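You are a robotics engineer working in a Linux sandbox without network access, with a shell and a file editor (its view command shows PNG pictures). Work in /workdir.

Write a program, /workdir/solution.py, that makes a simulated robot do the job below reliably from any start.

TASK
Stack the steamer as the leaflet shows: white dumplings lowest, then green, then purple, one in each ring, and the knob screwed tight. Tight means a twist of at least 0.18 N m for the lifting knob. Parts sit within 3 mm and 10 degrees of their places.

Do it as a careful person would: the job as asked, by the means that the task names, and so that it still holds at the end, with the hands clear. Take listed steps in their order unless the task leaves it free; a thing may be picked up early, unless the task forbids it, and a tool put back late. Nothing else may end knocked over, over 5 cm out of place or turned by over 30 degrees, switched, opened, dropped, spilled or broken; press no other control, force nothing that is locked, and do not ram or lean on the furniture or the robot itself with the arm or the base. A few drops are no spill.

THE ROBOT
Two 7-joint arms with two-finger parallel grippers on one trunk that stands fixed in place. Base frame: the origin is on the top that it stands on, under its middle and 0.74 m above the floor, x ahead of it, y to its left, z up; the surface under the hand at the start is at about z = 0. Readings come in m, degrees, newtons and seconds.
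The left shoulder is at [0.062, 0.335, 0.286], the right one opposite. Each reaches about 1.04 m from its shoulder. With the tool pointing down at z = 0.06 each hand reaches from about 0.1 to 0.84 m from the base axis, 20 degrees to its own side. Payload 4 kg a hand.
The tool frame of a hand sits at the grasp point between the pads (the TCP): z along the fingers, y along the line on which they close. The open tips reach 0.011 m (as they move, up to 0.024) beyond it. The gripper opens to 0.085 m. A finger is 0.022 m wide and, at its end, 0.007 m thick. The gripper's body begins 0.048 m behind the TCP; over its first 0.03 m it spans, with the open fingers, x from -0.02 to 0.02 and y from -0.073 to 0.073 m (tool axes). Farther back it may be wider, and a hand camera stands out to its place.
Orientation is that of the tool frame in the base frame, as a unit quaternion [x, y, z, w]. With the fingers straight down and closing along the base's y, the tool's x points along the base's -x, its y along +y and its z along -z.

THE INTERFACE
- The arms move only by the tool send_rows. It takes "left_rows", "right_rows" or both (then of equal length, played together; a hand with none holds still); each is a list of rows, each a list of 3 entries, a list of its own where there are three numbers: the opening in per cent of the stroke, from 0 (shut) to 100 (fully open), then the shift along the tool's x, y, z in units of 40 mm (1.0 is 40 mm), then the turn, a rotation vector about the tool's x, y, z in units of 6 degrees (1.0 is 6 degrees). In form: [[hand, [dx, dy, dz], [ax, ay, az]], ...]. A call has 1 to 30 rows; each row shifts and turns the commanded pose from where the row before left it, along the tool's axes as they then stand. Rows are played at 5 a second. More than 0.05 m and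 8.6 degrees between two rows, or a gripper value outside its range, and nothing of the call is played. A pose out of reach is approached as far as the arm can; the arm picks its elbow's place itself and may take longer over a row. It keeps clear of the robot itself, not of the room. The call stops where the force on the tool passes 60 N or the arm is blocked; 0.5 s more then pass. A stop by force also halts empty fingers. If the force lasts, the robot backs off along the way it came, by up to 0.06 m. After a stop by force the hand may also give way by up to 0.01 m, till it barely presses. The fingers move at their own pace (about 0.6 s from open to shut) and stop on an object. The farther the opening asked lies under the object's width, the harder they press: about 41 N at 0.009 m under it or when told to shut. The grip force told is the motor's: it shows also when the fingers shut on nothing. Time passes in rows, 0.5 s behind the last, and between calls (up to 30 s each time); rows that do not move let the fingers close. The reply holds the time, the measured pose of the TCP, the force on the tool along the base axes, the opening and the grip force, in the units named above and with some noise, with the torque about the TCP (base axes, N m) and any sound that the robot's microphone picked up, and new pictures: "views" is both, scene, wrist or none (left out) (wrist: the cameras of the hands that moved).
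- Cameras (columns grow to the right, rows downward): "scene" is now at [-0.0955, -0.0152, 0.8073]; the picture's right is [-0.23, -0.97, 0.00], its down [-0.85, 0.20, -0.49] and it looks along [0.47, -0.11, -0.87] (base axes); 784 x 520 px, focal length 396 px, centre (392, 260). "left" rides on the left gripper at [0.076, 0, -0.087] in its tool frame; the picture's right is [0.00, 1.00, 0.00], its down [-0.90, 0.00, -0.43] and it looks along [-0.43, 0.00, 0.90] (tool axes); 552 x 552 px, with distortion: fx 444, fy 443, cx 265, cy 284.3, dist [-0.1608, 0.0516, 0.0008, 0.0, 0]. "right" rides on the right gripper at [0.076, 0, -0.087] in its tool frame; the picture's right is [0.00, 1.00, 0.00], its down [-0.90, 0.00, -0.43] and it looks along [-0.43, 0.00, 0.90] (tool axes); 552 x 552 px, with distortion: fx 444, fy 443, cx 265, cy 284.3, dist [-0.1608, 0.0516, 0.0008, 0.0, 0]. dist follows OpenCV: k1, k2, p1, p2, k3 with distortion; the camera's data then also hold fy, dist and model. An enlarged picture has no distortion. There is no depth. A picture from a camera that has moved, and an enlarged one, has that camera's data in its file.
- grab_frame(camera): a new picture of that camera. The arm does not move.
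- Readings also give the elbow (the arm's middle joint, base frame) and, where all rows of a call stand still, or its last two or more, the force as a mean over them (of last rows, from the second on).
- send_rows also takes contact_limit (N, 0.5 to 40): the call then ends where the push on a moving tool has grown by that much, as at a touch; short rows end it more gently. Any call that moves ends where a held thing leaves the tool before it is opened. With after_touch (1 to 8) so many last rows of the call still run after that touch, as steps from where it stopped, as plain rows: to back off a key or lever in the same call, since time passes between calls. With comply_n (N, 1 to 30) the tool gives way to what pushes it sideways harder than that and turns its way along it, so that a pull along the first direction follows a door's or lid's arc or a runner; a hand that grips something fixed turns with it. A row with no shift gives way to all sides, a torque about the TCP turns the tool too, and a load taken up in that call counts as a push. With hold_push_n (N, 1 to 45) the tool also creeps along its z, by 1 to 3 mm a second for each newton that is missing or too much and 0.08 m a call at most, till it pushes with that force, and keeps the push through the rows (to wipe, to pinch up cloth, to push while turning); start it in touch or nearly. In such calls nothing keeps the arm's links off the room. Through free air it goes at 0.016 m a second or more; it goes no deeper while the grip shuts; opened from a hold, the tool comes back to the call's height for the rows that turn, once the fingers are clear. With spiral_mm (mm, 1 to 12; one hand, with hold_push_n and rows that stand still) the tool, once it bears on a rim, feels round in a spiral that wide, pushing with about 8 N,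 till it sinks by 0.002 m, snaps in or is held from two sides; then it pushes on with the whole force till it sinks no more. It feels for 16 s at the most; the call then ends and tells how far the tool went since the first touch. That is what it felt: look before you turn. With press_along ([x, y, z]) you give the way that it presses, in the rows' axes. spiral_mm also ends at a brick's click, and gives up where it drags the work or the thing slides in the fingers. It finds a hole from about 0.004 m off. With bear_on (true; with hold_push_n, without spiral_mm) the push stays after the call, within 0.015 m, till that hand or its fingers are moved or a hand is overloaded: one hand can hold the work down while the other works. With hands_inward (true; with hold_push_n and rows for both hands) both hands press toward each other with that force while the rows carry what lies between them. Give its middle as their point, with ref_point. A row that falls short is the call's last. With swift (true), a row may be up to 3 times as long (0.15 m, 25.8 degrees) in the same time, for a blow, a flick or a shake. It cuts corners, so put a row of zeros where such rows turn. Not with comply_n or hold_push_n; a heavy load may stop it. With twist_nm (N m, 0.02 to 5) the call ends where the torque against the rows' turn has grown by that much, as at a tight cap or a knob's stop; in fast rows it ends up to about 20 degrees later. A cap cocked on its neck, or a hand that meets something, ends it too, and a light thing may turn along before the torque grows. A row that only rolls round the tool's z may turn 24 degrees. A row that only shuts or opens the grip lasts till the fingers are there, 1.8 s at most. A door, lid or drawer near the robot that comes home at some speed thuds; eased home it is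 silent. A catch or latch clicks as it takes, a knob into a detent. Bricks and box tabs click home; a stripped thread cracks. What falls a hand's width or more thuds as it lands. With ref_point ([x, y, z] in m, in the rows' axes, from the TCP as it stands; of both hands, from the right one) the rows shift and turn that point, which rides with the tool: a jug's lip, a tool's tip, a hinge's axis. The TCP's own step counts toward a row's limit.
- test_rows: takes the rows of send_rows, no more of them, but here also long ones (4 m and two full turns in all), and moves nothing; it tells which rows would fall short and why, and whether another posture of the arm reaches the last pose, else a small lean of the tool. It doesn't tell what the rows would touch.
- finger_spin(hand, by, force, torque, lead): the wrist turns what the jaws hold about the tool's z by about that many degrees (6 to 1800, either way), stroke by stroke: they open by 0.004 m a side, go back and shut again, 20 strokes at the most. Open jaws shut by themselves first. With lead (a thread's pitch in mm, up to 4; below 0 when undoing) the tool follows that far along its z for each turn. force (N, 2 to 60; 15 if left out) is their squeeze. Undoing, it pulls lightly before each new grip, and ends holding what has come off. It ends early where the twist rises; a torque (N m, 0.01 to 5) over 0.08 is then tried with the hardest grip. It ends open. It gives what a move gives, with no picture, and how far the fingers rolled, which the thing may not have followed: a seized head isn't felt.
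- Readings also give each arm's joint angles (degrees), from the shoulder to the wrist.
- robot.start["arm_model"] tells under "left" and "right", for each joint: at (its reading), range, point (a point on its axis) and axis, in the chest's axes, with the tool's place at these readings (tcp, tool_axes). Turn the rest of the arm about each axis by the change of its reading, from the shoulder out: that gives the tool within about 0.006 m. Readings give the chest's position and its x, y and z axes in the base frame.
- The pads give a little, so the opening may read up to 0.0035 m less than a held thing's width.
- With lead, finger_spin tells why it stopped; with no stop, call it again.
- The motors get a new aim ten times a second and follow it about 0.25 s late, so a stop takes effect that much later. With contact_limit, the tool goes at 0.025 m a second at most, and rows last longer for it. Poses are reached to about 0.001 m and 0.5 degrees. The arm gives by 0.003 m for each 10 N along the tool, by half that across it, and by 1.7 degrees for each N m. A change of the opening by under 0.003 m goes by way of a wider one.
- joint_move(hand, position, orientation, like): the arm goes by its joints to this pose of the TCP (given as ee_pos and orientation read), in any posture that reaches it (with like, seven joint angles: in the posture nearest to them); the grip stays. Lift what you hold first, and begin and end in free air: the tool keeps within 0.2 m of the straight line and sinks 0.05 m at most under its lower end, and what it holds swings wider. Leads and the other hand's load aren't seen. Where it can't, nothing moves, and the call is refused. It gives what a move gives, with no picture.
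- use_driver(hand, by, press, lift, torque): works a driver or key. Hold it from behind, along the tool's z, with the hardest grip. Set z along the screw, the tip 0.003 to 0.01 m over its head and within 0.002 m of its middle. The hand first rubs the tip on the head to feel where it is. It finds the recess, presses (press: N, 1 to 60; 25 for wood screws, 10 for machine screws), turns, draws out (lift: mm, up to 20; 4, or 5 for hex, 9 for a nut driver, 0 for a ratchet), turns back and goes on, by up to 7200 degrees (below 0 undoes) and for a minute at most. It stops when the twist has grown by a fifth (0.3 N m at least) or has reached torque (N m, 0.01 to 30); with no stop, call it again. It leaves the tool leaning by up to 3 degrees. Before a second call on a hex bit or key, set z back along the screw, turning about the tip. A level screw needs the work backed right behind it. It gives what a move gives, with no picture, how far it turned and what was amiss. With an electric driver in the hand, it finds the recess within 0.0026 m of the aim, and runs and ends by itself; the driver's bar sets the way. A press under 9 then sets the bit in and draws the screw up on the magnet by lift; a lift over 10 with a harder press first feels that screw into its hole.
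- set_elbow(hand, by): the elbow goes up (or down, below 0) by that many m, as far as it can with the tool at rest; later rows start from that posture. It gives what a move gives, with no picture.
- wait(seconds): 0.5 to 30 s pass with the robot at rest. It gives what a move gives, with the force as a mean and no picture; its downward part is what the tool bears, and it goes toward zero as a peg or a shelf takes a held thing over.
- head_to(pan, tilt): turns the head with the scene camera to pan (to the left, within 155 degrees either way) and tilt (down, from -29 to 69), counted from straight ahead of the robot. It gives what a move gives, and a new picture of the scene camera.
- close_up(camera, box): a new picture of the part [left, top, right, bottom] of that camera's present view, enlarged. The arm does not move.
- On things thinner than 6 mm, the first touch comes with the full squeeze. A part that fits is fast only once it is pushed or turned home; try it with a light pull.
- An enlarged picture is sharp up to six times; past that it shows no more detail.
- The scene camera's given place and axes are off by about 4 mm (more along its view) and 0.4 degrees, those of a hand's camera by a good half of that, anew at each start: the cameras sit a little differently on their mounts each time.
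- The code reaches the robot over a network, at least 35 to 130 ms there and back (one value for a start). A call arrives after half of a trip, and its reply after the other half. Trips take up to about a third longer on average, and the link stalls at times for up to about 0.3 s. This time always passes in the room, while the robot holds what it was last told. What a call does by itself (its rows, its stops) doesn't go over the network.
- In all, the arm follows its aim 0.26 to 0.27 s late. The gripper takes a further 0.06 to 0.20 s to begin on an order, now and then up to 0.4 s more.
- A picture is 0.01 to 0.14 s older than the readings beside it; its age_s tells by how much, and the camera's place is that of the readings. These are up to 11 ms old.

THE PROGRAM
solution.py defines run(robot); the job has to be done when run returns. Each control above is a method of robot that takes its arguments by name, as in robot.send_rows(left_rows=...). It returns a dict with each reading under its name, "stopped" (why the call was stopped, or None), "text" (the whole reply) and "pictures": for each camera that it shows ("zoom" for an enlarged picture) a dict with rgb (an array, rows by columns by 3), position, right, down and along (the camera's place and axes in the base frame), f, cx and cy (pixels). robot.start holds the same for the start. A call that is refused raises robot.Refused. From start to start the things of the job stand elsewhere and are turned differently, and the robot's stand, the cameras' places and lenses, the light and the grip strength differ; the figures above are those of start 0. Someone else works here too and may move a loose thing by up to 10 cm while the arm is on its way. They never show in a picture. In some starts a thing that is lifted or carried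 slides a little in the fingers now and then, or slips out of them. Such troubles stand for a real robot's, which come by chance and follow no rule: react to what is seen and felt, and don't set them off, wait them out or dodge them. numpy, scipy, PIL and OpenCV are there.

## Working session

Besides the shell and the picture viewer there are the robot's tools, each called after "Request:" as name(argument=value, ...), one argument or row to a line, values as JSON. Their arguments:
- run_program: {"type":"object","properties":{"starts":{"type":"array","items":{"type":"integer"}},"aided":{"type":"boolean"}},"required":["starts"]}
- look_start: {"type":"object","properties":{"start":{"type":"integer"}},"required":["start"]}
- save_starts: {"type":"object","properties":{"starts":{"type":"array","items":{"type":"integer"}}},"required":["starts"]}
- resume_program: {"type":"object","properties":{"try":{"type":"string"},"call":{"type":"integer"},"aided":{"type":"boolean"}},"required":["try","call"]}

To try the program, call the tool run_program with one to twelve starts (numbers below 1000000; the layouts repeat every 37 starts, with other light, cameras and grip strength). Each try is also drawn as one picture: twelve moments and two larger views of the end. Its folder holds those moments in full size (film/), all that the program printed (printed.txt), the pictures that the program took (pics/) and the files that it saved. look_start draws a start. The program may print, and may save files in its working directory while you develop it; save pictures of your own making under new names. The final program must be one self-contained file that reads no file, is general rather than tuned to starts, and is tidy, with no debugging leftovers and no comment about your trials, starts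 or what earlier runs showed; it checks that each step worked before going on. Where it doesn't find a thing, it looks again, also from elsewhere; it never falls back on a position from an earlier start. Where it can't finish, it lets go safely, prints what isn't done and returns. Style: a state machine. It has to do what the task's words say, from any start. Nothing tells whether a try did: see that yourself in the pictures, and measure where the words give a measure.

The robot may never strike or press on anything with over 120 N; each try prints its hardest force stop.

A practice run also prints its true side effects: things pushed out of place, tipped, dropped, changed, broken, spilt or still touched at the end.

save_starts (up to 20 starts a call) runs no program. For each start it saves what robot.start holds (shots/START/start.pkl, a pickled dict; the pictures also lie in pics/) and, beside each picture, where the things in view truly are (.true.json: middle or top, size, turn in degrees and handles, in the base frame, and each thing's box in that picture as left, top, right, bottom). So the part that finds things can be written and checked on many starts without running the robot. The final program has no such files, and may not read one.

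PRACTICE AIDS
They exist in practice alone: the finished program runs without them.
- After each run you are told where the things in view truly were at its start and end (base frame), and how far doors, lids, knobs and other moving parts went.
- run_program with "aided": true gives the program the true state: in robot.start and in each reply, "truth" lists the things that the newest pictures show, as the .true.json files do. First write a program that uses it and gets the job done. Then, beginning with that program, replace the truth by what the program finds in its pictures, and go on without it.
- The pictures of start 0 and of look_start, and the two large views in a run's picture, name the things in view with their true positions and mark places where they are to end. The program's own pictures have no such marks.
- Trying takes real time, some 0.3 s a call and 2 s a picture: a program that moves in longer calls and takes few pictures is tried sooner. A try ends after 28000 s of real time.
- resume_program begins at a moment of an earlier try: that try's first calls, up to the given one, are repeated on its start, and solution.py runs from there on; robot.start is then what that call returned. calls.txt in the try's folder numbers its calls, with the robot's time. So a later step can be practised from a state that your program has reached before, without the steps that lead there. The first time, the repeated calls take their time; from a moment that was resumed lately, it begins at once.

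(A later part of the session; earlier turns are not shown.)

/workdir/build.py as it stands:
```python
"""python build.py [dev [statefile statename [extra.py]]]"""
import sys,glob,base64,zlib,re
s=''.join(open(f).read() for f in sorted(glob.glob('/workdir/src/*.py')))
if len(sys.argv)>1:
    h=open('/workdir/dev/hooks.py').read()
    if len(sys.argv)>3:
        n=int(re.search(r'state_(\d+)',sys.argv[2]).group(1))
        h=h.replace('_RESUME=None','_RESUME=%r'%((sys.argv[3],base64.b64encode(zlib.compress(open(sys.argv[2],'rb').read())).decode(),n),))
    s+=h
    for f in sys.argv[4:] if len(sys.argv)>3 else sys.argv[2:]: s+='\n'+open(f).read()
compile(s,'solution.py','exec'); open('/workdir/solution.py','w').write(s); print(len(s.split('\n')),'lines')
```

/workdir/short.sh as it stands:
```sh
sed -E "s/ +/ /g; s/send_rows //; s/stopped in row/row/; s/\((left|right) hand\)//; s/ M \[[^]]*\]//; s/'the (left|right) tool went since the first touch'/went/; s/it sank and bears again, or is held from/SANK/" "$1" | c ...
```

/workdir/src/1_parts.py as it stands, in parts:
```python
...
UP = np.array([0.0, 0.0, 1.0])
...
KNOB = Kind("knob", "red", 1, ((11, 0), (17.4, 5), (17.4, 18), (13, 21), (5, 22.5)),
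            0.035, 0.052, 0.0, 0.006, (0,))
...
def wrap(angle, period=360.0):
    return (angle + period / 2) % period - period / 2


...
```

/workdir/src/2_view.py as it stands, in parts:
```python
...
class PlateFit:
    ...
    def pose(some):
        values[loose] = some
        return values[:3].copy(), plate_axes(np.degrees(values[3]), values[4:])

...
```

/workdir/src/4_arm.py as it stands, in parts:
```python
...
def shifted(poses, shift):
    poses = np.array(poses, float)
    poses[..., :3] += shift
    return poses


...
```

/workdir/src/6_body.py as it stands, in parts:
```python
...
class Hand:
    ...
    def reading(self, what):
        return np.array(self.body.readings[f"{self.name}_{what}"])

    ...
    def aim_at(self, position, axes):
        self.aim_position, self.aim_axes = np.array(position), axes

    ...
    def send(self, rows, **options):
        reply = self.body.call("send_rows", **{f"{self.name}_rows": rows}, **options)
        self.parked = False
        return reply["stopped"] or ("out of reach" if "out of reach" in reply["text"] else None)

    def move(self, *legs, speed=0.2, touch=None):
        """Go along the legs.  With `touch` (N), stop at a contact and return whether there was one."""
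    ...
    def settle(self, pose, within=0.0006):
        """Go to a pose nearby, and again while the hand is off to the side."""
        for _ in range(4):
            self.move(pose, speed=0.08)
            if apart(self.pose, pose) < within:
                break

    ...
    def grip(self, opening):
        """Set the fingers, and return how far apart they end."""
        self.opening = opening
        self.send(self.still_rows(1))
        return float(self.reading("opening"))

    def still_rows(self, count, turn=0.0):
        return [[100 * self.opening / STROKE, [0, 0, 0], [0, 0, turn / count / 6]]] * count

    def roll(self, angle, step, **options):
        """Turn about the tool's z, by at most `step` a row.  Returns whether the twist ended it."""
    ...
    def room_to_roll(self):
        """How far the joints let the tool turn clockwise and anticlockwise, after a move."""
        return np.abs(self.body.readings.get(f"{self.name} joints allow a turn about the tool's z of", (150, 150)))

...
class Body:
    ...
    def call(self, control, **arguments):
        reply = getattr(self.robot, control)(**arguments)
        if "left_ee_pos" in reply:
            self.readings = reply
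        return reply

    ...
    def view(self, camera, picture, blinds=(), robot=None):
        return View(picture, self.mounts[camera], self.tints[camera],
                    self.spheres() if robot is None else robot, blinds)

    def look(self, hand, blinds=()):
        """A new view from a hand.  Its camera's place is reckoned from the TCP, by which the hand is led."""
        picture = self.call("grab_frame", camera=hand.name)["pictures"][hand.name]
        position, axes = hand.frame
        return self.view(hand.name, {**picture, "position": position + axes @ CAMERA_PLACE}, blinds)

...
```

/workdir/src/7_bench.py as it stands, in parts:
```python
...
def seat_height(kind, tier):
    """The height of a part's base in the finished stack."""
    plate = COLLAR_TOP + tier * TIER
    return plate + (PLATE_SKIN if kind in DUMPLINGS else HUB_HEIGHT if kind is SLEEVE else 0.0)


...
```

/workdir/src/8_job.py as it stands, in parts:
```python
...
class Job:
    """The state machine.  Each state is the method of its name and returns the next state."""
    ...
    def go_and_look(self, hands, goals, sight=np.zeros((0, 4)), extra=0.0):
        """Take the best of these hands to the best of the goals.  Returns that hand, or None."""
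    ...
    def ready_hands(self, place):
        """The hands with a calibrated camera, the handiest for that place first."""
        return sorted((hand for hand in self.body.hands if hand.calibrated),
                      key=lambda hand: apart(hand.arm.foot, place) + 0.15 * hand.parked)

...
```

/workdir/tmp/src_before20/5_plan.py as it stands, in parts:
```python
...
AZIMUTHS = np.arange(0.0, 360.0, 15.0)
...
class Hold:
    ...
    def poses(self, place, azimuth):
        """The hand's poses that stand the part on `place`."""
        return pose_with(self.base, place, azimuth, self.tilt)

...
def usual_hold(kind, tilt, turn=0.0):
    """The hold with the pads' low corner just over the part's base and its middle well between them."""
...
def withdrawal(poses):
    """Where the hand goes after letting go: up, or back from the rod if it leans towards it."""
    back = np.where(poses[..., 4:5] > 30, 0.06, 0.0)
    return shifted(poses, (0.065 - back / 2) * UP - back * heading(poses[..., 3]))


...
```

```bash
cd /workdir && for s in 18 16 14 1; do echo == $s; sed -n '/screw_tight/,/inspect/p' runs/025_start$s/printed.txt | sed 's/send_rows //; s/stopped in row//; s/(.*hand)//' | cut -c1-150 | head -60; done; ls runs/025_start18; cat runs/025_start18/*.txt | grep -i -E "knob|went" | head
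```

```text
== 18
[ 694.6] #489 screw_tight 
    knob height 492 0.17972897884933292
   c 499 left [0.393, -0.1091, 0.1902] F [-4.9, 3.5, 18.8] M [0.04, 0.04, 0.03] op 0.033 20.1  {} 
   c 507 left [0.3933, -0.1091, 0.1908] F [-5.5, 6.5, 19.4] M [0.11, -0.01, 0.05] op 0.033 20.2  {} 
   c 515 left [0.3931, -0.1092, 0.1803] F [-4.8, 4.5, 14.8] M [-0.04, 0.01, 0.07] op 0.033 18.8  {} 
   c 522 left [0.3929, -0.1092, 0.1787] F [-4.7, 5.3, 17.2] M [0.05, -0.09, 0.04] op 0.0328 19.5  {} 
   c 528 left [0.3935, -0.1091, 0.1829] F [-3.3, 4.9, 16.8] M [0.0, 0.03, 0.03] op 0.0328 19.4  {} 
   c 535 left [0.3937, -0.1091, 0.1858] F [-3.6, 2.5, 17.3] M [0.02, 0.01, 0.02] op 0.0326 20.1  {} 
   c 541 left [0.3933, -0.1092, 0.1837] F [-3.8, 2.4, 16.8] M [0.04, -0.01, 0.02] op 0.0329 18.9  {} 
   c 546 left [0.3932, -0.1092, 0.184] F [-5.2, 4.0, 18.8] M [0.06, 0.02, 0.05] op 0.0328 19.3  {} 
   c 552 left [0.3937, -0.1094, 0.1862] F [-1.8, 2.5, 17.7] M [0.05, 0.04, 0.06] op 0.0329 20.3  {} 
   c 560 left [0.3946, -0.1099, 0.1837] F [2.1, 0.0, 0.3] M [-0.02, -0.03, -0.07] op 0.0328 20.0  12 : the torque grew by the amount asked {} 
   c 561 left [0.3946, -0.1099, 0.1835] F [-3.8, 5.0, 17.0] M [0.08, 0.07, 0.15] op 0.0328 19.7  {} 
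   c 562 left [0.3946, -0.1107, 0.1804] F [-2.8, 3.9, 15.3] M [0.02, -0.06, 0.18] op 0.0328 18.9  {} 
   c 563 left [0.3946, -0.1112, 0.1799] F [-2.3, 3.0, 17.8] M [0.05, 0.0, 0.2] op 0.0333 19.5  {} 
   c 564 left [0.3945, -0.1117, 0.1772] F [-1.8, 2.1, 15.2] M [0.01, 0.02, 0.2] op 0.0333 19.8  {} 
   c 571 left [0.3939, -0.1095, 0.1978] F [0.8, 0.0, 0.8] M [-0.19, -0.1, -0.07] op 0.0331 20.1  2 : the torque grew by the amount asked {} 
   c 572 left [0.3939, -0.1094, 0.1976] F [-3.7, 2.1, 16.7] M [0.11, 0.09, 0.22] op 0.0331 19.2  {} 
   c 573 left [0.394, -0.1096, 0.1939] F [-2.5, 2.2, 14.5] M [0.05, 0.11, 0.29] op 0.0338 20.1  {} 
   c 574 left [0.3939, -0.1096, 0.1906] F [-2.7, 2.1, 14.4] M [0.06, 0.03, 0.22] op 0.0344 19.6  {} 
   c 580 left [0.3942, -0.1091, 0.1976] F [0.2, -0.7, 0.5] M [0.17, 0.02, -0.21] op 0.0332 19.5  2 : the torque grew by the amount asked {} 
   c 581 left [0.3943, -0.109, 0.1972] F [-2.6, 2.4, 16.7] M [0.09, 0.14, 0.23] op 0.0337 19.9  {} 
   c 582 left [0.3944, -0.109, 0.1933] F [-2.3, 2.5, 13.5] M [0.08, 0.08, 0.29] op 0.0339 20.3  {} 
   c 587 left [0.394, -0.1099, 0.1945] F [0.9, -1.0, -0.4] M [-0.1, 0.1, 0.02] op 0.033 15.3  2 : the torque grew by the amount asked {} 
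   c 588 left [0.394, -0.1098, 0.1943] F [-3.1, 1.4, 16.4] M [0.05, 0.12, 0.33] op 0.033 19.5  {} 
   c 589 left [0.3939, -0.1096, 0.1901] F [-3.3, 2.5, 12.0] M [0.05, 0.03, 0.3] op 0.0343 19.9  {} 
   c 595 left [0.3947, -0.1084, 0.2] F [1.7, -1.4, 0.6] M [0.04, -0.02, -0.23] op 0.0361 19.7  1 : the torque grew by the amount asked {} 
   c 596 left [0.3947, -0.1086, 0.1979] F [-2.4, 1.1, 12.3] M [-0.04, 0.0, -0.03] op 0.0354 19.9  {} 
   c 597 left [0.3945, -0.1085, 0.1936] F [-1.9, 1.8, 11.5] M [0.03, 0.04, 0.03] op 0.0351 19.7  {} 
   c 602 left [0.394, -0.1098, 0.2002] F [1.6, -0.5, -0.2] M [-0.04, -0.07, -0.21] op 0.0357 20.1  1 : the torque grew by the amount asked {} 
   c 603 left [0.3938, -0.11, 0.1984] F [-3.3, 1.5, 13.8] M [0.07, 0.06, -0.06] op 0.0352 19.6  {} 
   c 604 left [0.3937, -0.1101, 0.1946] F [-3.9, 2.4, 13.5] M [0.08, 0.07, -0.05] op 0.0345 19.7  {} 
   c 611 left [0.394, -0.1095, 0.1994] F [1.5, -0.9, 0.5] M [-0.01, -0.1, -0.14] op 0.0348 17.6  2 : the torque grew by the amount asked {} 
   c 612 left [0.3939, -0.1096, 0.1976] F [-2.0, -1.3, 12.2] M [-0.02, 0.06, -0.16] op 0.0341 16.6  {} 
   c 613 left [0.394, -0.1096, 0.1919] F [-2.8, 1.5, 12.3] M [0.07, 0.0, 0.03] op 0.0333 18.6  {} 
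    knob height 619 0.17293177557400385
[ 927.8] #620 inspect 
== 16
[ 779.7] #538 screw_tight 
    knob height 541 0.17623969948207757
   c 545 left [0.3635, -0.0167, 0.2007] F [-3.6, 2.1, 18.2] M [0.02, 0.09, -0.02] op 0.0336 40.8  {} 
   c 553 left [0.3639, -0.0166, 0.2007] F [-2.3, 3.2, 20.1] M [0.07, -0.07, 0.02] op 0.0351 40.0  {} 
   c 558 left [0.3638, -0.0163, 0.1998] F [-1.0, 2.4, 18.2] M [-0.07, 0.12, 0.05] op 0.0357 40.8  {} 
   c 566 left [0.364, -0.0165, 0.2012] F [-1.8, 3.6, 21.2] M [0.22, 0.15, 0.02] op 0.0334 40.4  {} 
   c 574 left [0.3641, -0.0165, 0.2013] F [-1.1, 3.5, 18.2] M [-0.03, 0.12, 0.01] op 0.0353 40.7  {} 
   c 581 left [0.3643, -0.0166, 0.2007] F [-1.3, 2.3, 19.2] M [0.04, 0.11, 0.04] op 0.0359 40.5  {} 
   c 587 left [0.3641, -0.0168, 0.2008] F [-0.4, 2.0, 20.5] M [0.24, 0.16, 0.0] op 0.0336 40.7  {} 
   c 595 left [0.3642, -0.0165, 0.2008] F [-1.6, 2.8, 18.6] M [0.23, 0.12, 0.02] op 0.0351 40.0  {} 
   c 600 left [0.3641, -0.0165, 0.2011] F [-2.9, 3.3, 20.3] M [-0.01, 0.09, 0.05] op 0.0361 40.9  {} 
   c 607 left [0.3644, -0.0165, 0.2011] F [-0.2, -0.9, 0.9] M [0.1, 0.09, -0.16] op 0.0336 40.2  2 : the torque grew by the amount asked {} 
   c 608 left [0.3644, -0.0165, 0.2011] F [-2.8, 0.5, 17.3] M [0.16, 0.23, 0.21] op 0.0336 40.9  {} 
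   c 609 left [0.3644, -0.0165, 0.2011] F [-4.4, 0.8, 17.1] M [0.23, 0.07, 0.23] op 0.0336 40.2  {} 
   c 610 left [0.3645, -0.0165, 0.2011] F [-5.1, 1.5, 21.1] M [0.29, -0.08, 0.35] op 0.0336 40.9  {} 
   c 611 left [0.3645, -0.0165, 0.201] F [-5.6, 0.9, 18.8] M [0.15, 0.05, 0.35] op 0.0336 40.4  {} 
    knob height 614 0.1720522862036243
[ 942.7] #615 inspect 
== 14
== 1
[ 967.1] #624 screw_tight 
    knob height 627 0.17870463268706957
   c 633 right [0.348, -0.2219, 0.1957] F [-4.7, -3.0, 19.2] M [-0.13, 0.11, 0.02] op 0.0331 22.4  {} 
   c 638 right [0.3485, -0.2225, 0.1931] F [-4.1, -6.2, 17.2] M [-0.05, -0.05, 0.04] op 0.0328 22.5  {} 
   c 644 right [0.3486, -0.2226, 0.1939] F [-3.9, -5.5, 19.0] M [-0.01, 0.07, 0.04] op 0.0332 21.0  {} 
   c 651 right [0.3484, -0.2219, 0.1921] F [-5.2, -2.3, 19.0] M [-0.01, 0.13, 0.02] op 0.0332 22.0  {} 
   c 659 right [0.3483, -0.2219, 0.194] F [-4.8, -3.7, 18.9] M [0.03, 0.11, 0.06] op 0.0334 23.4  {} 
   c 667 right [0.3483, -0.222, 0.1926] F [-4.6, -2.2, 18.7] M [0.02, 0.04, 0.03] op 0.0329 21.8  {} 
   c 675 right [0.3486, -0.222, 0.1961] F [-4.0, -4.6, 19.2] M [-0.17, 0.09, -0.03] op 0.0332 22.9  {} 
   c 680 right [0.3485, -0.222, 0.1925] F [-2.5, -3.1, 17.3] M [0.02, 0.11, 0.02] op 0.0331 23.2  {} 
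   c 685 right [0.3485, -0.2219, 0.1961] F [-4.0, -3.4, 18.1] M [-0.06, 0.03, 0.0] op 0.0333 23.4  {} 
   c 690 right [0.3487, -0.2217, 0.1931] F [-0.8, -1.2, -0.2] M [-0.02, 0.03, 0.03] op 0.0332 22.3  15 : the torque grew by the amount asked {} 
   c 691 right [0.3489, -0.2215, 0.1927] F [-4.9, -3.5, 20.9] M [-0.02, 0.1, 0.09] op 0.0332 22.7  {} 
   c 692 right [0.349, -0.2216, 0.1922] F [-4.4, -3.9, 20.1] M [0.06, 0.12, 0.16] op 0.0332 22.8  {} 
   c 693 right [0.349, -0.2215, 0.192] F [-4.2, -3.9, 20.6] M [0.0, 0.12, 0.23] op 0.0332 23.3  {} 
   c 694 right [0.349, -0.2215, 0.1918] F [-4.0, -3.3, 18.7] M [0.05, 0.13, 0.18] op 0.0332 22.9  {} 
   c 695 right [0.3491, -0.2216, 0.1916] F [-5.6, -4.3, 21.1] M [0.0, 0.16, 0.28] op 0.0332 22.9  {} 
   c 696 right [0.3493, -0.2216, 0.1914] F [-5.3, -3.3, 18.8] M [0.0, 0.14, 0.25] op 0.0338 22.6  {} 
   c 697 right [0.3494, -0.2217, 0.1912] F [-4.9, -3.5, 20.4] M [0.02, 0.1, 0.38] op 0.0338 23.3  {} 
   c 698 right [0.3495, -0.2218, 0.1893] F [-1.0, -4.3, 15.0] M [0.02, 0.06, 0.32] op 0.0343 23.0  {} 
    knob height 702 0.17185832289754327
[1133.7] #703 inspect 
calls.txt
film
film.png
pics
pics.pkl
printed.txt
solution.py
state_0034.pkl
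state_0045.pkl
state_0058.pkl
state_0061.pkl
state_0079.pkl
state_0082.pkl
state_0086.pkl
state_0095.pkl
state_0105.pkl
state_0108.pkl
state_0117.pkl
state_0128.pkl
state_0131.pkl
state_0139.pkl
state_0148.pkl
state_0151.pkl
state_0161.pkl
state_0170.pkl
state_0173.pkl
state_0181.pkl
state_0190.pkl
state_0193.pkl
state_0203.pkl
state_0212.pkl
state_0215.pkl
state_0225.pkl
state_0235.pkl
state_0238.pkl
state_0246.pkl
state_0256.pkl
state_0259.pkl
state_0268.pkl
state_0279.pkl
state_0282.pkl
state_0292.pkl
state_0301.pkl
state_0304.pkl
state_0319.pkl
state_0327.pkl
state_0330.pkl
state_0343.pkl
state_0352.pkl
state_0355.pkl
state_0367.pkl
state_0376.pkl
state_0379.pkl
state_0387.pkl
state_0396.pkl
state_0399.pkl
state_0407.pkl
state_0417.pkl
state_0420.pkl
state_0429.pkl
state_0438.pkl
state_0441.pkl
state_0453.pkl
state_0464.pkl
state_0467.pkl
state_0475.pkl
state_0478.pkl
state_0486.pkl
state_0489.pkl
state_0620.pkl
state_0627.pkl
state_0635.pkl
state_0642.pkl
state_0645.pkl
state_0656.pkl
state_0665.pkl
state_0668.pkl
state_0700.pkl
state_0742.pkl
state_0772.pkl
state_0828.pkl
state_0865.pkl
    stand [ 0.3939 -0.1138  0.    ] 0.0 {'plate': 3, 'white ': 0, 'green ': 0, 'purple': 0, 'sleeve': 0, 'knob': 0}
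    stand [ 0.3936 -0.1089  0.    ] 76.6 {'plate': 3, 'white ': 4, 'green ': 3, 'purple': 4, 'sleeve': 3, 'knob': 1}
    pick left knob [ 0.1492 -0.1171  0.    ] grip [-90.   0.] cost 1.9   cpu 0.4
[ 683.4] #478 set_knob 
    knob height 492 0.17972897884933292
    knob height 619 0.17293177557400385
    stand [ 0.3939 -0.1093  0.    ] 83.1 {'plate': 0, 'white ': 1, 'green ': 0, 'purple': 0, 'sleeve': 0, 'knob': 0}
    stand [ 0.3939 -0.1093  0.    ] 83.1 {'plate': 0, 'white ': 1, 'green ': 0, 'purple': 0, 'sleeve': 0, 'knob': 0}
    stand [ 0.3939 -0.1093  0.    ] 83.1 {'plate': 0, 'white ': 1, 'green ': 0, 'purple': 0, 'sleeve': 0, 'knob': 0}
    stand [ 0.3939 -0.1093  0.    ] 83.1 {'plate': 0, 'white ': 3, 'green ': 0, 'purple': 0, 'sleeve': 0, 'knob': 0}
```

```bash
cd /workdir && cat > tmp/x_screw.py <<'EOF'
def _tr(self,hand):
    self.body.look(hand); T={t['name']:t for t in self.body.truth}
    return [(k[:6],T[k]['yaw'],T[k]['centre'][2]) for k in T if 'stand' in k or 'knob' in k]
def _test(self):
    stand, seat = self.bench.stand, seat_height(KNOB, 3)
    grips = usual_hold(KNOB, 0).poses(stand.at + seat * UP, AZIMUTHS)
    hand = self.go_and_look(self.ready_hands(stand.at), shifted(grips, 0.04 * UP))
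    print(_tr(self,hand)); hand.opening=KNOB.gap
    def regrip():
        hand.grip(KNOB.gap); hand.aim_at(*hand.frame)
        ahead, back = hand.room_to_roll()
        hand.roll(-np.clip(330 - ahead, 0, max(back - 30, 0)), 24)
        hand.settle(np.array([*grips[0, :3], hand.pose[3], 0.0]))
        hand.grip(0.0)
    for _ in range(14):
        regrip()
        stroke = np.clip(hand.room_to_roll()[0] - 90, 30, 240)
        t=hand.roll(stroke, 12, hold_push_n=5, twist_nm=0.12); print(_tr(self,hand))
        if t: break
    for P in (0,5,9,12):
        regrip(); print('PUSH',P,_tr(self,hand))
        for k in range(14):
            o=dict(hold_push_n=P,bear_on=True) if P else {}
            hand.send(hand.still_rows(2,4)+hand.still_rows(4),**o); hand.aim_at(*hand.frame)
            m=hand.reading('moment')[2]; z=hand.pose[2]; f=hand.reading('ft_force')
            w=[self.body.call('wait',seconds=0.5)[hand.name+'_moment'][2] for _ in range(3)]
            print('  STEP',k,m,w,f,round(z,4),round(hand.pose[3],1),_tr(self,hand))
        regrip(); print('UNDO',_tr(self,hand))
        for k in range(8):
            hand.send(hand.still_rows(2,-4)+hand.still_rows(4),hold_push_n=9,bear_on=True); hand.aim_at(*hand.frame)
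            print('  BACK',k,hand.reading('moment')[2],round(hand.pose[2],4),round(hand.pose[3],1),_tr(self,hand))
    hand.grip(KNOB.gap); hand.move(withdrawal(hand.pose))
    return None
Job.screw_tight=_test
EOF
python build.py dev runs/025_start18/state_0489.pkl screw_tight tmp/x_screw.py
```

```text
2438 lines
```

Request:
resume_program(
  try="025_start18",
  call=489,
  aided=true,
)

```text
start 18: the program ran to its end; ended at 1244 s after 473 calls; force stops 0; side effects: none; picture: runs/026_start18/film.png
truly, at the start (base frame, m): steamer stand middle [0.394, -0.109, 0.093], turned -13.0 degrees; steaming plate middle [0.466, 0.262, 0.013], turned -70.0 degrees; white dumpling middle [0.538, -0.138, 0.015], turned 77.0 degrees; white dumpling middle [0.168, -0.246, 0.015], turned 88.0 degrees; white dumpling middle [0.229, -0.068, 0.015], turned 176.0 degrees; white dumpling middle [0.588, -0.391, 0.015], turned -161.0 degrees; spacer sleeve middle [0.2, 0.134, 0.016], turned 32.0 degrees; steaming plate middle [0.466, 0.096, 0.013], turned -35.0 degrees; green dumpling middle [0.349, -0.256, 0.019], turned -148.0 degrees; green dumpling middle [0.51, -0.406, 0.019], turned -115.0 degrees; green dumpling middle [0.425, -0.518, 0.015], turned -169.0 degrees; spacer sleeve middle [0.53, -0.083, 0.016], turned 103.0 degrees; steaming plate middle [0.3, 0.262, 0.013], turned -90.0 degrees; purple dumpling middle [0.337, -0.417, 0.019], turned 66.0 degrees; purple dumpling middle [0.258, -0.427, 0.019], turned 72.0 degrees; purple dumpling middle [0.355, -0.336, 0.019], turned -146.0 degrees
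truly, at the end (base frame, m): steamer stand middle [0.394, -0.109, 0.093], turned -14.0 degrees; steaming plate middle [0.394, -0.109, 0.084], turned -15.0 degrees; white dumpling middle [0.384, -0.154, 0.046], turned -154.0 degrees; spacer sleeve middle [0.395, -0.11, 0.156], turned 74.0 degrees; steaming plate middle [0.394, -0.109, 0.037], turned -14.0 degrees; green dumpling middle [0.382, -0.154, 0.094], turned -45.0 degrees; steaming plate middle [0.394, -0.109, 0.132], turned -106.0 degrees; purple dumpling middle [0.35, -0.097, 0.142], turned -86.0 degrees; purple dumpling middle [0.407, -0.066, 0.142], turned 138.0 degrees; purple dumpling middle [0.438, -0.122, 0.142], turned -118.0 degrees; purple dumpling middle [0.381, -0.154, 0.142], turned -67.0 degrees; lifting knob middle [0.394, -0.109, 0.184], turned -154.0 degrees; steamer leaflet middle [0.679, -0.073, 0.133], turned -89.0 degrees; black dumpling tray middle [0.378, -0.341, 0.007], turned -90.0 degrees; blue steamer tray middle [0.383, 0.179, 0.007], turned -90.0 degrees
                                                                                                                                                                                                                                                                                                                                                                                                                                                                                                                                                                                                                                                                                                                                                                                                                                                                                                                                                                                                                                                                                                                                                                                                                                                                                                                                                                                         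                                                                                                                                                                                                                                                                                                                                                                                                                                                                                                                                                                                                                                                                                                                                                                                                                                                                                                                                                                                                                                                                                                                                                                             
END stacked 19 clock 1244.3
```

```bash
cd /workdir && ls runs | tail -3 && grep -v "^   c " runs/026_start18/printed.txt | cut -c1-190 | head -130; grep "^   c " runs/026_start18/printed.txt | sed 's/send_rows //' | cut -c1-140 | head -14
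```

```text
025_start19
025_start2
026_start18
[('steame', -13.0, 0.093)]
[('steame', -13.0, 0.093)]
[('steame', -13.0, 0.093)]
[('steame', -13.0, 0.093)]
[('steame', -13.0, 0.093)]
[('steame', -13.0, 0.093)]
[('steame', -14.0, 0.093)]
[('steame', -14.0, 0.093)]
[('steame', -14.0, 0.093)]
[('steame', -14.0, 0.093)]
[('steame', -14.0, 0.093)]
PUSH 0 [('steame', -14.0, 0.093)]
  STEP 0 0.08 [0.08, 0.07, 0.0] [-0.5 -0.2  4. ] 0.2018 62.5 [('steame', -14.0, 0.093)]
  STEP 1 0.11 [0.09, 0.07, 0.08] [-0.3 -0.1  2.7] 0.2017 58.7 [('steame', -14.0, 0.093)]
  STEP 2 0.12 [0.07, 0.07, 0.08] [3.1 0.  2.7] 0.2018 54.5 [('steame', -14.0, 0.093)]
  STEP 3 0.15 [0.11, 0.03, 0.1] [-0.3  0.   5. ] 0.2017 50.7 [('steame', -14.0, 0.093)]
  STEP 4 0.1 [0.13, 0.06, 0.1] [ 0.2 -0.3  4.3] 0.2017 46.5 [('steame', -14.0, 0.093)]
  STEP 5 0.31 [0.13, 0.04, 0.12] [-0.1 -0.6  2.3] 0.2017 42.6 [('steame', -14.0, 0.093)]
  STEP 6 0.25 [0.1, 0.08, 0.15] [ 0.9 -1.   1.6] 0.2017 38.6 [('steame', -14.0, 0.093)]
  STEP 7 0.22 [0.13, 0.23, 0.17] [-0.7 -0.2  3.9] 0.2016 34.6 [('steame', -14.0, 0.093)]
  STEP 8 0.19 [0.1, 0.16, 0.04] [-1.4  0.3  3.9] 0.2014 30.5 [('steame', -14.0, 0.093)]
  STEP 9 0.19 [0.22, 0.05, 0.21] [ 2.5  0.  -0.1] 0.201 26.5 [('steame', -14.0, 0.093)]
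  STEP 10 0.13 [0.18, 0.15, 0.19] [-2.7 -2.3  0.9] 0.2009 22.6 [('steame', -14.0, 0.093)]
  STEP 11 0.18 [0.18, 0.16, 0.12] [ 2.   0.  -0.3] 0.2007 18.8 [('steame', -14.0, 0.093)]
  STEP 12 0.22 [0.07, 0.0, -0.04] [-3.1  0.5  0.7] 0.2007 14.5 [('steame', -14.0, 0.093)]
  STEP 13 0.07 [0.15, 0.09, 0.12] [ 1.1 -1.4  0.8] 0.2006 10.4 [('steame', -14.0, 0.093)]
UNDO [('steame', -14.0, 0.093)]
  BACK 0 0.0 0.1995 74.5 [('steame', -14.0, 0.093)]
  BACK 1 0.07 0.1991 78.6 [('steame', -14.0, 0.093)]
  BACK 2 -0.12 0.1986 82.1 [('steame', -14.0, 0.093)]
  BACK 3 -0.26 0.1981 85.7 [('steame', -14.0, 0.093)]
  BACK 4 -0.19 0.198 90.0 [('steame', -14.0, 0.093)]
  BACK 5 -0.23 0.198 94.0 [('steame', -14.0, 0.093)]
  BACK 6 -0.13 0.198 97.9 [('steame', -14.0, 0.093)]
  BACK 7 -0.09 0.198 102.1 [('steame', -14.0, 0.093)]
PUSH 5 [('steame', -14.0, 0.093)]
  STEP 0 0.2 [0.14, 0.08, 0.05] [-0.2 -2.6  5.2] 0.2013 98.5 [('steame', -14.0, 0.093)]
  STEP 1 0.13 [0.18, 0.09, 0.09] [ 0.8 -3.1  5. ] 0.2012 94.6 [('steame', -14.0, 0.093)]
  STEP 2 0.21 [0.19, 0.11, 0.11] [-0.8  0.7  5. ] 0.2012 90.6 [('steame', -14.0, 0.093)]
  STEP 3 0.29 [0.13, 0.06, 0.15] [-0.5  0.2  5.8] 0.2011 86.4 [('steame', -14.0, 0.093)]
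  STEP 4 0.25 [0.2, 0.2, 0.09] [-0.1 -0.6  3.7] 0.201 82.7 [('steame', -14.0, 0.093)]
  STEP 5 0.3 [0.14, 0.23, 0.17] [-0.1 -0.3  2.9] 0.2009 78.6 [('steame', -14.0, 0.093)]
  STEP 6 0.26 [0.16, 0.21, 0.13] [-0.4  0.3  3.9] 0.2008 74.6 [('steame', -14.0, 0.093)]
  STEP 7 0.36 [0.23, 0.15, 0.21] [0. 1. 3.] 0.2003 70.5 [('steame', -14.0, 0.093)]
  STEP 8 0.37 [0.15, 0.19, 0.22] [-2.   0.2  5.1] 0.1998 66.5 [('steame', -14.0, 0.093)]
  STEP 9 0.26 [0.11, 0.17, 0.11] [-0.7  0.2  5.6] 0.1996 62.8 [('steame', -14.0, 0.093)]
  STEP 10 0.27 [0.12, 0.21, 0.12] [ 1.  -0.7  3.1] 0.1991 58.8 [('steame', -14.0, 0.093)]
  STEP 11 0.17 [0.18, 0.16, 0.06] [0.6 1.1 6.5] 0.1986 54.7 [('steame', -14.0, 0.093)]
  STEP 12 0.1 [0.15, 0.11, 0.13] [0.  0.7 7.4] 0.1978 50.9 [('steame', -14.0, 0.093)]
  STEP 13 0.2 [0.16, 0.13, 0.13] [ 0.7 -0.4  3.6] 0.1971 46.7 [('steame', -14.0, 0.093)]
UNDO [('steame', -14.0, 0.093)]
  BACK 0 0.06 0.2009 70.3 [('steame', -14.0, 0.093)]
  BACK 1 -0.11 0.2004 73.9 [('steame', -14.0, 0.093)]
  BACK 2 -0.32 0.2003 77.7 [('steame', -14.0, 0.093)]
  BACK 3 -0.24 0.2 81.6 [('steame', -14.0, 0.093)]
  BACK 4 -0.23 0.1999 85.9 [('steame', -14.0, 0.093)]
  BACK 5 -0.2 0.1998 89.8 [('steame', -14.0, 0.093)]
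  BACK 6 -0.21 0.1998 94.1 [('steame', -14.0, 0.093)]
  BACK 7 -0.14 0.1998 98.1 [('steame', -14.0, 0.093)]
PUSH 9 [('steame', -14.0, 0.093)]
  STEP 0 0.14 [0.07, 0.05, 0.04] [-1.9  1.5  9.5] 0.201 94.5 [('steame', -14.0, 0.093)]
  STEP 1 0.17 [0.18, 0.11, 0.1] [-2.9  1.9 10.2] 0.2007 90.6 [('steame', -14.0, 0.093)]
  STEP 2 0.21 [0.19, 0.1, 0.04] [-1.4  0.9  7.7] 0.2006 86.8 [('steame', -14.0, 0.093)]
  STEP 3 0.27 [0.18, 0.2, 0.12] [-2.1  1.4 10.4] 0.2004 82.6 [('steame', -14.0, 0.093)]
  STEP 4 0.25 [0.19, 0.12, 0.12] [-1.6  2.2 10. ] 0.1998 78.8 [('steame', -14.0, 0.093)]
  STEP 5 0.21 [0.19, 0.16, 0.2] [ 0.3 -0.8  9.6] 0.1991 74.7 [('steame', -14.0, 0.093)]
  STEP 6 0.26 [0.1, 0.17, 0.14] [-0.8  1.3  6.6] 0.1987 70.5 [('steame', -14.0, 0.093)]
  STEP 7 0.16 [0.11, 0.05, 0.08] [-0.6  0.   9.7] 0.1975 66.7 [('steame', -14.0, 0.093)]
  STEP 8 0.19 [0.16, 0.12, 0.03] [-0.9 -1.6 10.4] 0.1966 62.8 [('steame', -14.0, 0.093)]
  STEP 9 0.17 [0.14, 0.05, 0.15] [-1.3 -1.   8.2] 0.1958 58.6 [('steame', -14.0, 0.093)]
  STEP 10 0.2 [0.1, 0.06, 0.03] [-1.8  1.8 10.1] 0.1949 54.6 [('steame', -14.0, 0.093)]
  STEP 11 0.06 [0.0, 0.03, -0.02] [-2.2  1.1  8.5] 0.1943 50.4 [('steame', -14.0, 0.093)]
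  STEP 12 0.06 [0.08, 0.01, -0.07] [-0.7  0.7  7.6] 0.1937 46.3 [('steame', -14.0, 0.093)]
  STEP 13 0.0 [-0.07, -0.04, -0.05] [-2.8  2.4 10.2] 0.1928 42.2 [('steame', -14.0, 0.093)]
UNDO [('steame', -14.0, 0.093)]
  BACK 0 -0.09 0.2007 66.2 [('steame', -14.0, 0.093)]
  BACK 1 -0.04 0.1999 70.4 [('steame', -14.0, 0.093)]
  BACK 2 0.02 0.1991 74.7 [('steame', -14.0, 0.093)]
  BACK 3 0.07 0.1986 78.8 [('steame', -14.0, 0.093)]
  BACK 4 -0.27 0.1981 82.0 [('steame', -14.0, 0.093)]
  BACK 5 -0.23 0.1981 86.2 [('steame', -14.0, 0.093)]
  BACK 6 -0.13 0.1979 90.3 [('steame', -14.0, 0.093)]
  BACK 7 -0.18 0.1979 94.0 [('steame', -14.0, 0.093)]
PUSH 12 [('steame', -14.0, 0.093)]
  STEP 0 0.22 [0.15, 0.16, 0.07] [-2.4  1.4 11.8] 0.2008 90.8 [('steame', -14.0, 0.093)]
  STEP 1 0.23 [0.22, 0.16, 0.08] [-1.9  0.4 13.2] 0.2006 86.7 [('steame', -14.0, 0.093)]
  STEP 2 0.29 [0.22, 0.2, 0.15] [-2.4  1.  12. ] 0.2005 82.9 [('steame', -14.0, 0.093)]
  STEP 3 0.24 [0.2, 0.16, 0.13] [-1.8 -1.2 11.8] 0.1992 78.7 [('steame', -14.0, 0.093)]
  STEP 4 0.17 [0.16, 0.12, 0.15] [ 0.1 -1.2 10.8] 0.1978 74.9 [('steame', -14.0, 0.093)]
  STEP 5 0.17 [0.13, 0.16, 0.12] [-0.8  0.1 12.1] 0.1962 70.7 [('steame', -14.0, 0.093)]
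  STEP 6 0.17 [0.11, 0.09, 0.12] [-1.7 -1.4 12.6] 0.1949 66.6 [('steame', -14.0, 0.093)]
  STEP 7 0.17 [0.09, 0.08, 0.08] [-2.5  0.4 11.8] 0.1936 62.7 [('steame', -14.0, 0.093)]
  STEP 8 0.18 [0.11, 0.07, 0.09] [-1.5  1.8 12.1] 0.1925 58.9 [('steame', -14.0, 0.093)]
  STEP 9 0.05 [0.06, 0.0, -0.01] [ 0.6  0.5 12.4] 0.1912 54.6 [('steame', -14.0, 0.093)]
  STEP 10 0.02 [0.01, -0.03, 0.0] [-0.4 -0.3 12.3] 0.1899 50.7 [('steame', -14.0, 0.093)]
  STEP 11 0.0 [-0.02, -0.03, -0.05] [-0.3  0.2 12.2] 0.1888 46.7 [('steame', -14.0, 0.093)]
  STEP 12 -0.05 [-0.09, -0.1, -0.09] [-1.3  0.2 13.3] 0.1876 42.6 [('steame', -14.0, 0.093)]
  STEP 13 0.07 [0.0, 0.06, -0.05] [-1.1  1.3 13.3] 0.1864 38.3 [('steame', -14.0, 0.093)]
UNDO [('steame', -14.0, 0.093)]
  BACK 0 0.0 0.201 72.3 [('steame', -14.0, 0.093)]
  BACK 1 0.04 0.2002 76.4 [('steame', -14.0, 0.093)]
  BACK 2 0.06 0.1993 80.3 [('steame', -14.0, 0.093)]
  BACK 3 -0.1 0.1988 84.2 [('steame', -14.0, 0.093)]
  BACK 4 -0.21 0.1981 88.2 [('steame', -14.0, 0.093)]
  BACK 5 -0.15 0.1978 91.9 [('steame', -14.0, 0.093)]
  BACK 6 -0.23 0.1973 96.2 [('steame', -14.0, 0.093)]
  BACK 7 -0.21 0.1971 100.2 [('steame', -14.0, 0.093)]
                                                                                                                                                                                              
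END stacked 19 clock 1244.3 
   c 500 left [0.3939, -0.109, 0.1998] F [0.1, 1.7, 4.6] M [0.05, 0.06, 0.0] op 0.0334 19.9  {} 
   c 508 left [0.3943, -0.109, 0.1999] F [0.1, 1.2, 4.7] M [0.05, 0.02, 0.01] op 0.0333 19.5  {} 
   c 517 left [0.3944, -0.1089, 0.1999] F [0.6, 0.4, 5.0] M [0.09, 0.09, 0.02] op 0.0356 19.4  {} 
   c 524 left [0.3936, -0.1091, 0.2004] F [0.1, 0.2, 5.0] M [0.05, 0.03, 0.03] op 0.0356 19.9  {} 
   c 530 left [0.3936, -0.1089, 0.1993] F [-1.8, 1.3, 5.2] M [0.12, 0.08, 0.04] op 0.0334 20.0  {} 
   c 536 left [0.3945, -0.1092, 0.2008] F [0.4, 0.2, 5.2] M [0.03, 0.07, 0.05] op 0.0358 19.7  {} 
   c 543 left [0.3934, -0.1092, 0.2004] F [-0.6, 1.5, 4.9] M [0.07, 0.06, 0.05] op 0.0358 20.1  {} 
   c 551 left [0.3943, -0.1091, 0.2006] F [-0.8, 2.0, 6.0] M [0.1, -0.16, 0.03] op 0.0332 19.7  {} 
   c 559 left [0.3946, -0.109, 0.1997] F [-0.1, 1.1, 5.0] M [0.07, 0.02, 0.09] op 0.0357 20.1  {} 
   c 567 left [0.394, -0.1089, 0.2013] F [1.2, 0.4, 1.0] M [-0.05, -0.06, -0.09] op 0.0356 19.7 stopped in row 2 (left hand): the torque gre
   c 651 left [0.3942, -0.1094, 0.1995] F [-2.4, 1.2, 8.1] M [0.09, 0.07, 0.0] op 0.0348 19.2  {} 
   c 653 left [0.3944, -0.1093, 0.1991] F [-2.0, 1.5, 9.0] M [0.06, 0.03, 0.07] op 0.0342 19.8  {} 
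   c 655 left [0.3944, -0.1093, 0.1986] F [-0.4, -1.2, 8.3] M [-0.07, 0.0, -0.12] op 0.0332 19.8  {} 
   c 657 left [0.3941, -0.1092, 0.1981] F [-0.9, -0.6, 8.4] M [-0.05, -0.08, -0.26] op 0.0332 19.7  {} 
```

```bash
cd /workdir && cat > tmp/x_screw.py <<'EOF'
def _tr(self,hand):
    v=self.body.view(hand.name,hand.last_pic) if 0 else None
    p=self.body.call('close_up',camera=hand.name,box=[220,250,312,342])
    T={t['name']:t for t in p['truth']}
    k=[T[k]['yaw'] for k in T if 'knob' in k]; s=[T[k]['yaw'] for k in T if 'stand' in k]
    return dict(knob=k,stand=s,n=len(T))
def _test(self):
    stand, seat = self.bench.stand, seat_height(KNOB, 3)
    grips = usual_hold(KNOB, 0).poses(stand.at + seat * UP, AZIMUTHS)
    hand = self.go_and_look(self.ready_hands(stand.at), shifted(grips, 0.04 * UP))
    hand.opening=KNOB.gap
    def regrip():
        hand.grip(KNOB.gap); hand.aim_at(*hand.frame)
        ahead, back = hand.room_to_roll()
        hand.roll(-np.clip(330 - ahead, 0, max(back - 30, 0)), 24)
        hand.settle(np.array([*grips[0, :3], hand.pose[3], 0.0]))
        return hand.grip(0.0)
    for _ in range(14):
        regrip()
        stroke = np.clip(hand.room_to_roll()[0] - 90, 30, 240)
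        t=hand.roll(stroke, 12, hold_push_n=5, twist_nm=0.10)
        if t: break
    print('RAN DOWN',_tr(self,hand))
    def turn(angle,T,P,step=2):
        o=regrip(); a=hand.pose[3]; k0=_tr(self,hand)
        t=hand.roll(angle,step,twist_nm=T,**(dict(hold_push_n=P) if P else {})); b=hand.pose[3]; z=hand.pose[2]
        k1=_tr(self,hand); hand.grip(KNOB.gap)
        print('TURN',angle,'T',T,'P',P,'op',o,'stopped',t,'hand',round(wrap(a-b),1),'z',round(z,4),k0,k1,_tr(self,hand))
    for T in (0.10,0.14,0.18,0.22,0.25,0.28,0.31): turn(50,T,5)
    for T in (0.14,0.18,0.22,0.25): turn(-20,T,5)
    for T in (0.22,0.25,0.28,0.31): turn(50,T,0)
    turn(-40,0.5,5)
    regrip(); r=self.body.call('finger_spin',hand=hand.name,by=180,torque=0.26,lead=1.25); print('SPIN',r['text'][:200],_tr(self,hand))
    hand.aim_at(*hand.frame)
    hand.grip(KNOB.gap); hand.move(withdrawal(hand.pose))
    return None
Job.screw_tight=_test
EOF
python build.py dev runs/025_start18/state_0489.pkl screw_tight tmp/x_screw.py
```

```text
2441 lines
```

Request:
resume_program(
  try="025_start18",
  call=489,
  aided=true,
)

```text
start 18: the program ran to its end; ended at 1003 s after 223 calls; force stops 0; side effects: none; picture: runs/027_start18/film.png
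truly, at the start (base frame, m): steamer stand middle [0.394, -0.109, 0.093], turned -13.0 degrees; steaming plate middle [0.466, 0.262, 0.013], turned -70.0 degrees; white dumpling middle [0.538, -0.138, 0.015], turned 77.0 degrees; white dumpling middle [0.168, -0.246, 0.015], turned 88.0 degrees; white dumpling middle [0.229, -0.068, 0.015], turned 176.0 degrees; white dumpling middle [0.588, -0.391, 0.015], turned -161.0 degrees; spacer sleeve middle [0.2, 0.134, 0.016], turned 32.0 degrees; steaming plate middle [0.466, 0.096, 0.013], turned -35.0 degrees; green dumpling middle [0.349, -0.256, 0.019], turned -148.0 degrees; green dumpling middle [0.51, -0.406, 0.019], turned -115.0 degrees; green dumpling middle [0.425, -0.518, 0.015], turned -169.0 degrees; spacer sleeve middle [0.53, -0.083, 0.016], turned 103.0 degrees; steaming plate middle [0.3, 0.262, 0.013], turned -90.0 degrees; purple dumpling middle [0.337, -0.417, 0.019], turned 66.0 degrees; purple dumpling middle [0.258, -0.427, 0.019], turned 72.0 degrees; purple dumpling middle [0.355, -0.336, 0.019], turned -146.0 degrees
truly, at the end (base frame, m): steamer stand middle [0.394, -0.109, 0.093], turned -13.0 degrees; steaming plate middle [0.394, -0.109, 0.084], turned -14.0 degrees; white dumpling middle [0.384, -0.154, 0.046], turned -153.0 degrees; spacer sleeve middle [0.394, -0.11, 0.156], turned 77.0 degrees; steaming plate middle [0.394, -0.109, 0.037], turned -13.0 degrees; green dumpling middle [0.382, -0.154, 0.094], turned -44.0 degrees; steaming plate middle [0.394, -0.109, 0.132], turned -104.0 degrees; purple dumpling middle [0.349, -0.098, 0.142], turned -84.0 degrees; purple dumpling middle [0.405, -0.066, 0.142], turned 140.0 degrees; purple dumpling middle [0.437, -0.12, 0.142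], turned -116.0 degrees; purple dumpling middle [0.381, -0.154, 0.142], turned -65.0 degrees; lifting knob middle [0.394, -0.109, 0.184], turned -151.0 degrees; steamer leaflet middle [0.679, -0.073, 0.133], turned -89.0 degrees; black dumpling tray middle [0.378, -0.341, 0.007], turned -90.0 degrees; blue steamer tray middle [0.383, 0.179, 0.007], turned -90.0 degrees
                                                                                                                                                                                                                                                                                                                                                                                                                                                                                                                                                                                                                                                                                                                                                                                                                                                                                                                                                                                                                                                                                                                                                                                                                                                                                                                                                                                                                                                                                                                                                                                                                                                                                                                                                                                                                                                                                                                                                                                                                                                                                                           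                                                                                                                                                                                                                                                                                                                                                                                                                                                           
END stacked 19 clock 1003.2
```

```bash
cd /workdir; grep -v "^   c " runs/027_start18/printed.txt | cut -c1-260 | head -40; grep "finger_spin" runs/027_start18/printed.txt | cut -c1-600
```

```text
RAN DOWN {'knob': [-120.0], 'stand': [-13.0], 'n': 9}
TURN 50 T 0.1 P 5 op 0.0356 stopped True hand 2.0 z 0.2008 {'knob': [-120.0], 'stand': [-13.0], 'n': 9} {'knob': [-122.0], 'stand': [-13.0], 'n': 9} {'knob': [-122.0], 'stand': [-13.0], 'n': 9}
TURN 50 T 0.14 P 5 op 0.0356 stopped True hand 9.8 z 0.2013 {'knob': [-122.0], 'stand': [-13.0], 'n': 9} {'knob': [-132.0], 'stand': [-13.0], 'n': 9} {'knob': [-132.0], 'stand': [-13.0], 'n': 9}
TURN 50 T 0.18 P 5 op 0.0345 stopped True hand 6.0 z 0.2017 {'knob': [-132.0], 'stand': [-13.0], 'n': 9} {'knob': [-138.0], 'stand': [-13.0], 'n': 9} {'knob': [-138.0], 'stand': [-13.0], 'n': 9}
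TURN 50 T 0.22 P 5 op 0.0339 stopped True hand 8.1 z 0.2014 {'knob': [-138.0], 'stand': [-13.0], 'n': 9} {'knob': [-142.0], 'stand': [-13.0], 'n': 9} {'knob': [-142.0], 'stand': [-13.0], 'n': 9}
TURN 50 T 0.25 P 5 op 0.0353 stopped True hand 13.8 z 0.1992 {'knob': [-142.0], 'stand': [-13.0], 'n': 9} {'knob': [-145.0], 'stand': [-13.0], 'n': 9} {'knob': [-145.0], 'stand': [-13.0], 'n': 9}
TURN 50 T 0.28 P 5 op 0.0353 stopped True hand 15.1 z 0.2002 {'knob': [-145.0], 'stand': [-13.0], 'n': 9} {'knob': [-150.0], 'stand': [-13.0], 'n': 9} {'knob': [-150.0], 'stand': [-13.0], 'n': 9}
TURN 50 T 0.31 P 5 op 0.036 stopped True hand 22.1 z 0.2005 {'knob': [-150.0], 'stand': [-13.0], 'n': 9} {'knob': [-152.0], 'stand': [-13.0], 'n': 9} {'knob': [-152.0], 'stand': [-13.0], 'n': 9}
TURN -20 T 0.14 P 5 op 0.0358 stopped True hand -0.7 z 0.2018 {'knob': [-152.0], 'stand': [-13.0], 'n': 9} {'knob': [-152.0], 'stand': [-13.0], 'n': 9} {'knob': [-152.0], 'stand': [-13.0], 'n': 9}
TURN -20 T 0.18 P 5 op 0.036 stopped True hand -0.8 z 0.2006 {'knob': [-152.0], 'stand': [-13.0], 'n': 9} {'knob': [-150.0], 'stand': [-13.0], 'n': 9} {'knob': [-150.0], 'stand': [-13.0], 'n': 9}
TURN -20 T 0.22 P 5 op 0.0364 stopped False hand -19.6 z 0.2018 {'knob': [-150.0], 'stand': [-13.0], 'n': 9} {'knob': [-130.0], 'stand': [-13.0], 'n': 9} {'knob': [-130.0], 'stand': [-13.0], 'n': 9}
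TURN -20 T 0.25 P 5 op 0.0359 stopped False hand -20.1 z 0.1995 {'knob': [-130.0], 'stand': [-13.0], 'n': 9} {'knob': [-110.0], 'stand': [-13.0], 'n': 9} {'knob': [-110.0], 'stand': [-13.0], 'n': 9}
TURN 50 T 0.22 P 0 op 0.036 stopped False hand 49.5 z 0.201 {'knob': [-110.0], 'stand': [-13.0], 'n': 9} {'knob': [-142.0], 'stand': [-13.0], 'n': 9} {'knob': [-142.0], 'stand': [-13.0], 'n': 9}
TURN 50 T 0.25 P 0 op 0.0353 stopped True hand 14.3 z 0.2009 {'knob': [-142.0], 'stand': [-13.0], 'n': 9} {'knob': [-146.0], 'stand': [-13.0], 'n': 9} {'knob': [-146.0], 'stand': [-13.0], 'n': 9}
TURN 50 T 0.28 P 0 op 0.0354 stopped True hand 14.0 z 0.2009 {'knob': [-146.0], 'stand': [-13.0], 'n': 9} {'knob': [-149.0], 'stand': [-13.0], 'n': 9} {'knob': [-149.0], 'stand': [-13.0], 'n': 9}
TURN 50 T 0.31 P 0 op 0.035 stopped True hand 13.7 z 0.2008 {'knob': [-149.0], 'stand': [-13.0], 'n': 9} {'knob': [-152.0], 'stand': [-13.0], 'n': 9} {'knob': [-152.0], 'stand': [-13.0], 'n': 9}
TURN -40 T 0.5 P 5 op 0.036 stopped False hand -39.9 z 0.2011 {'knob': [-152.0], 'stand': [-13.0], 'n': 9} {'knob': [-113.0], 'stand': [-13.0], 'n': 9} {'knob': [-113.0], 'stand': [-13.0], 'n': 9}
SPIN clock: 1000.6
left_ee_pos: [0.3938, -0.1087, 0.2011]
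left_orientation: [0.665, 0.747, 0.003, 0.001]
left_ft_force: [-0.4, 0.3, -0.1]
left_mean force: [0.14, 0.2, 0.03]
left_moment: [-0.01, 0.02, 0.03] {'knob': [-151.0], 'stand': [-13.0], 'n': 9}
                                                                                                                                                                                                                                                                    
END stacked 19 clock 1003.2 
   c 709 finger_spin left [0.3938, -0.1087, 0.2011] F [-0.4, 0.3, -0.1] M [-0.01, 0.02, 0.03] op 0.0536 0.1 the twist at the wrist rose to the torque asked for {'fingers rolled': 47.0, 'strokes': 2} 
```

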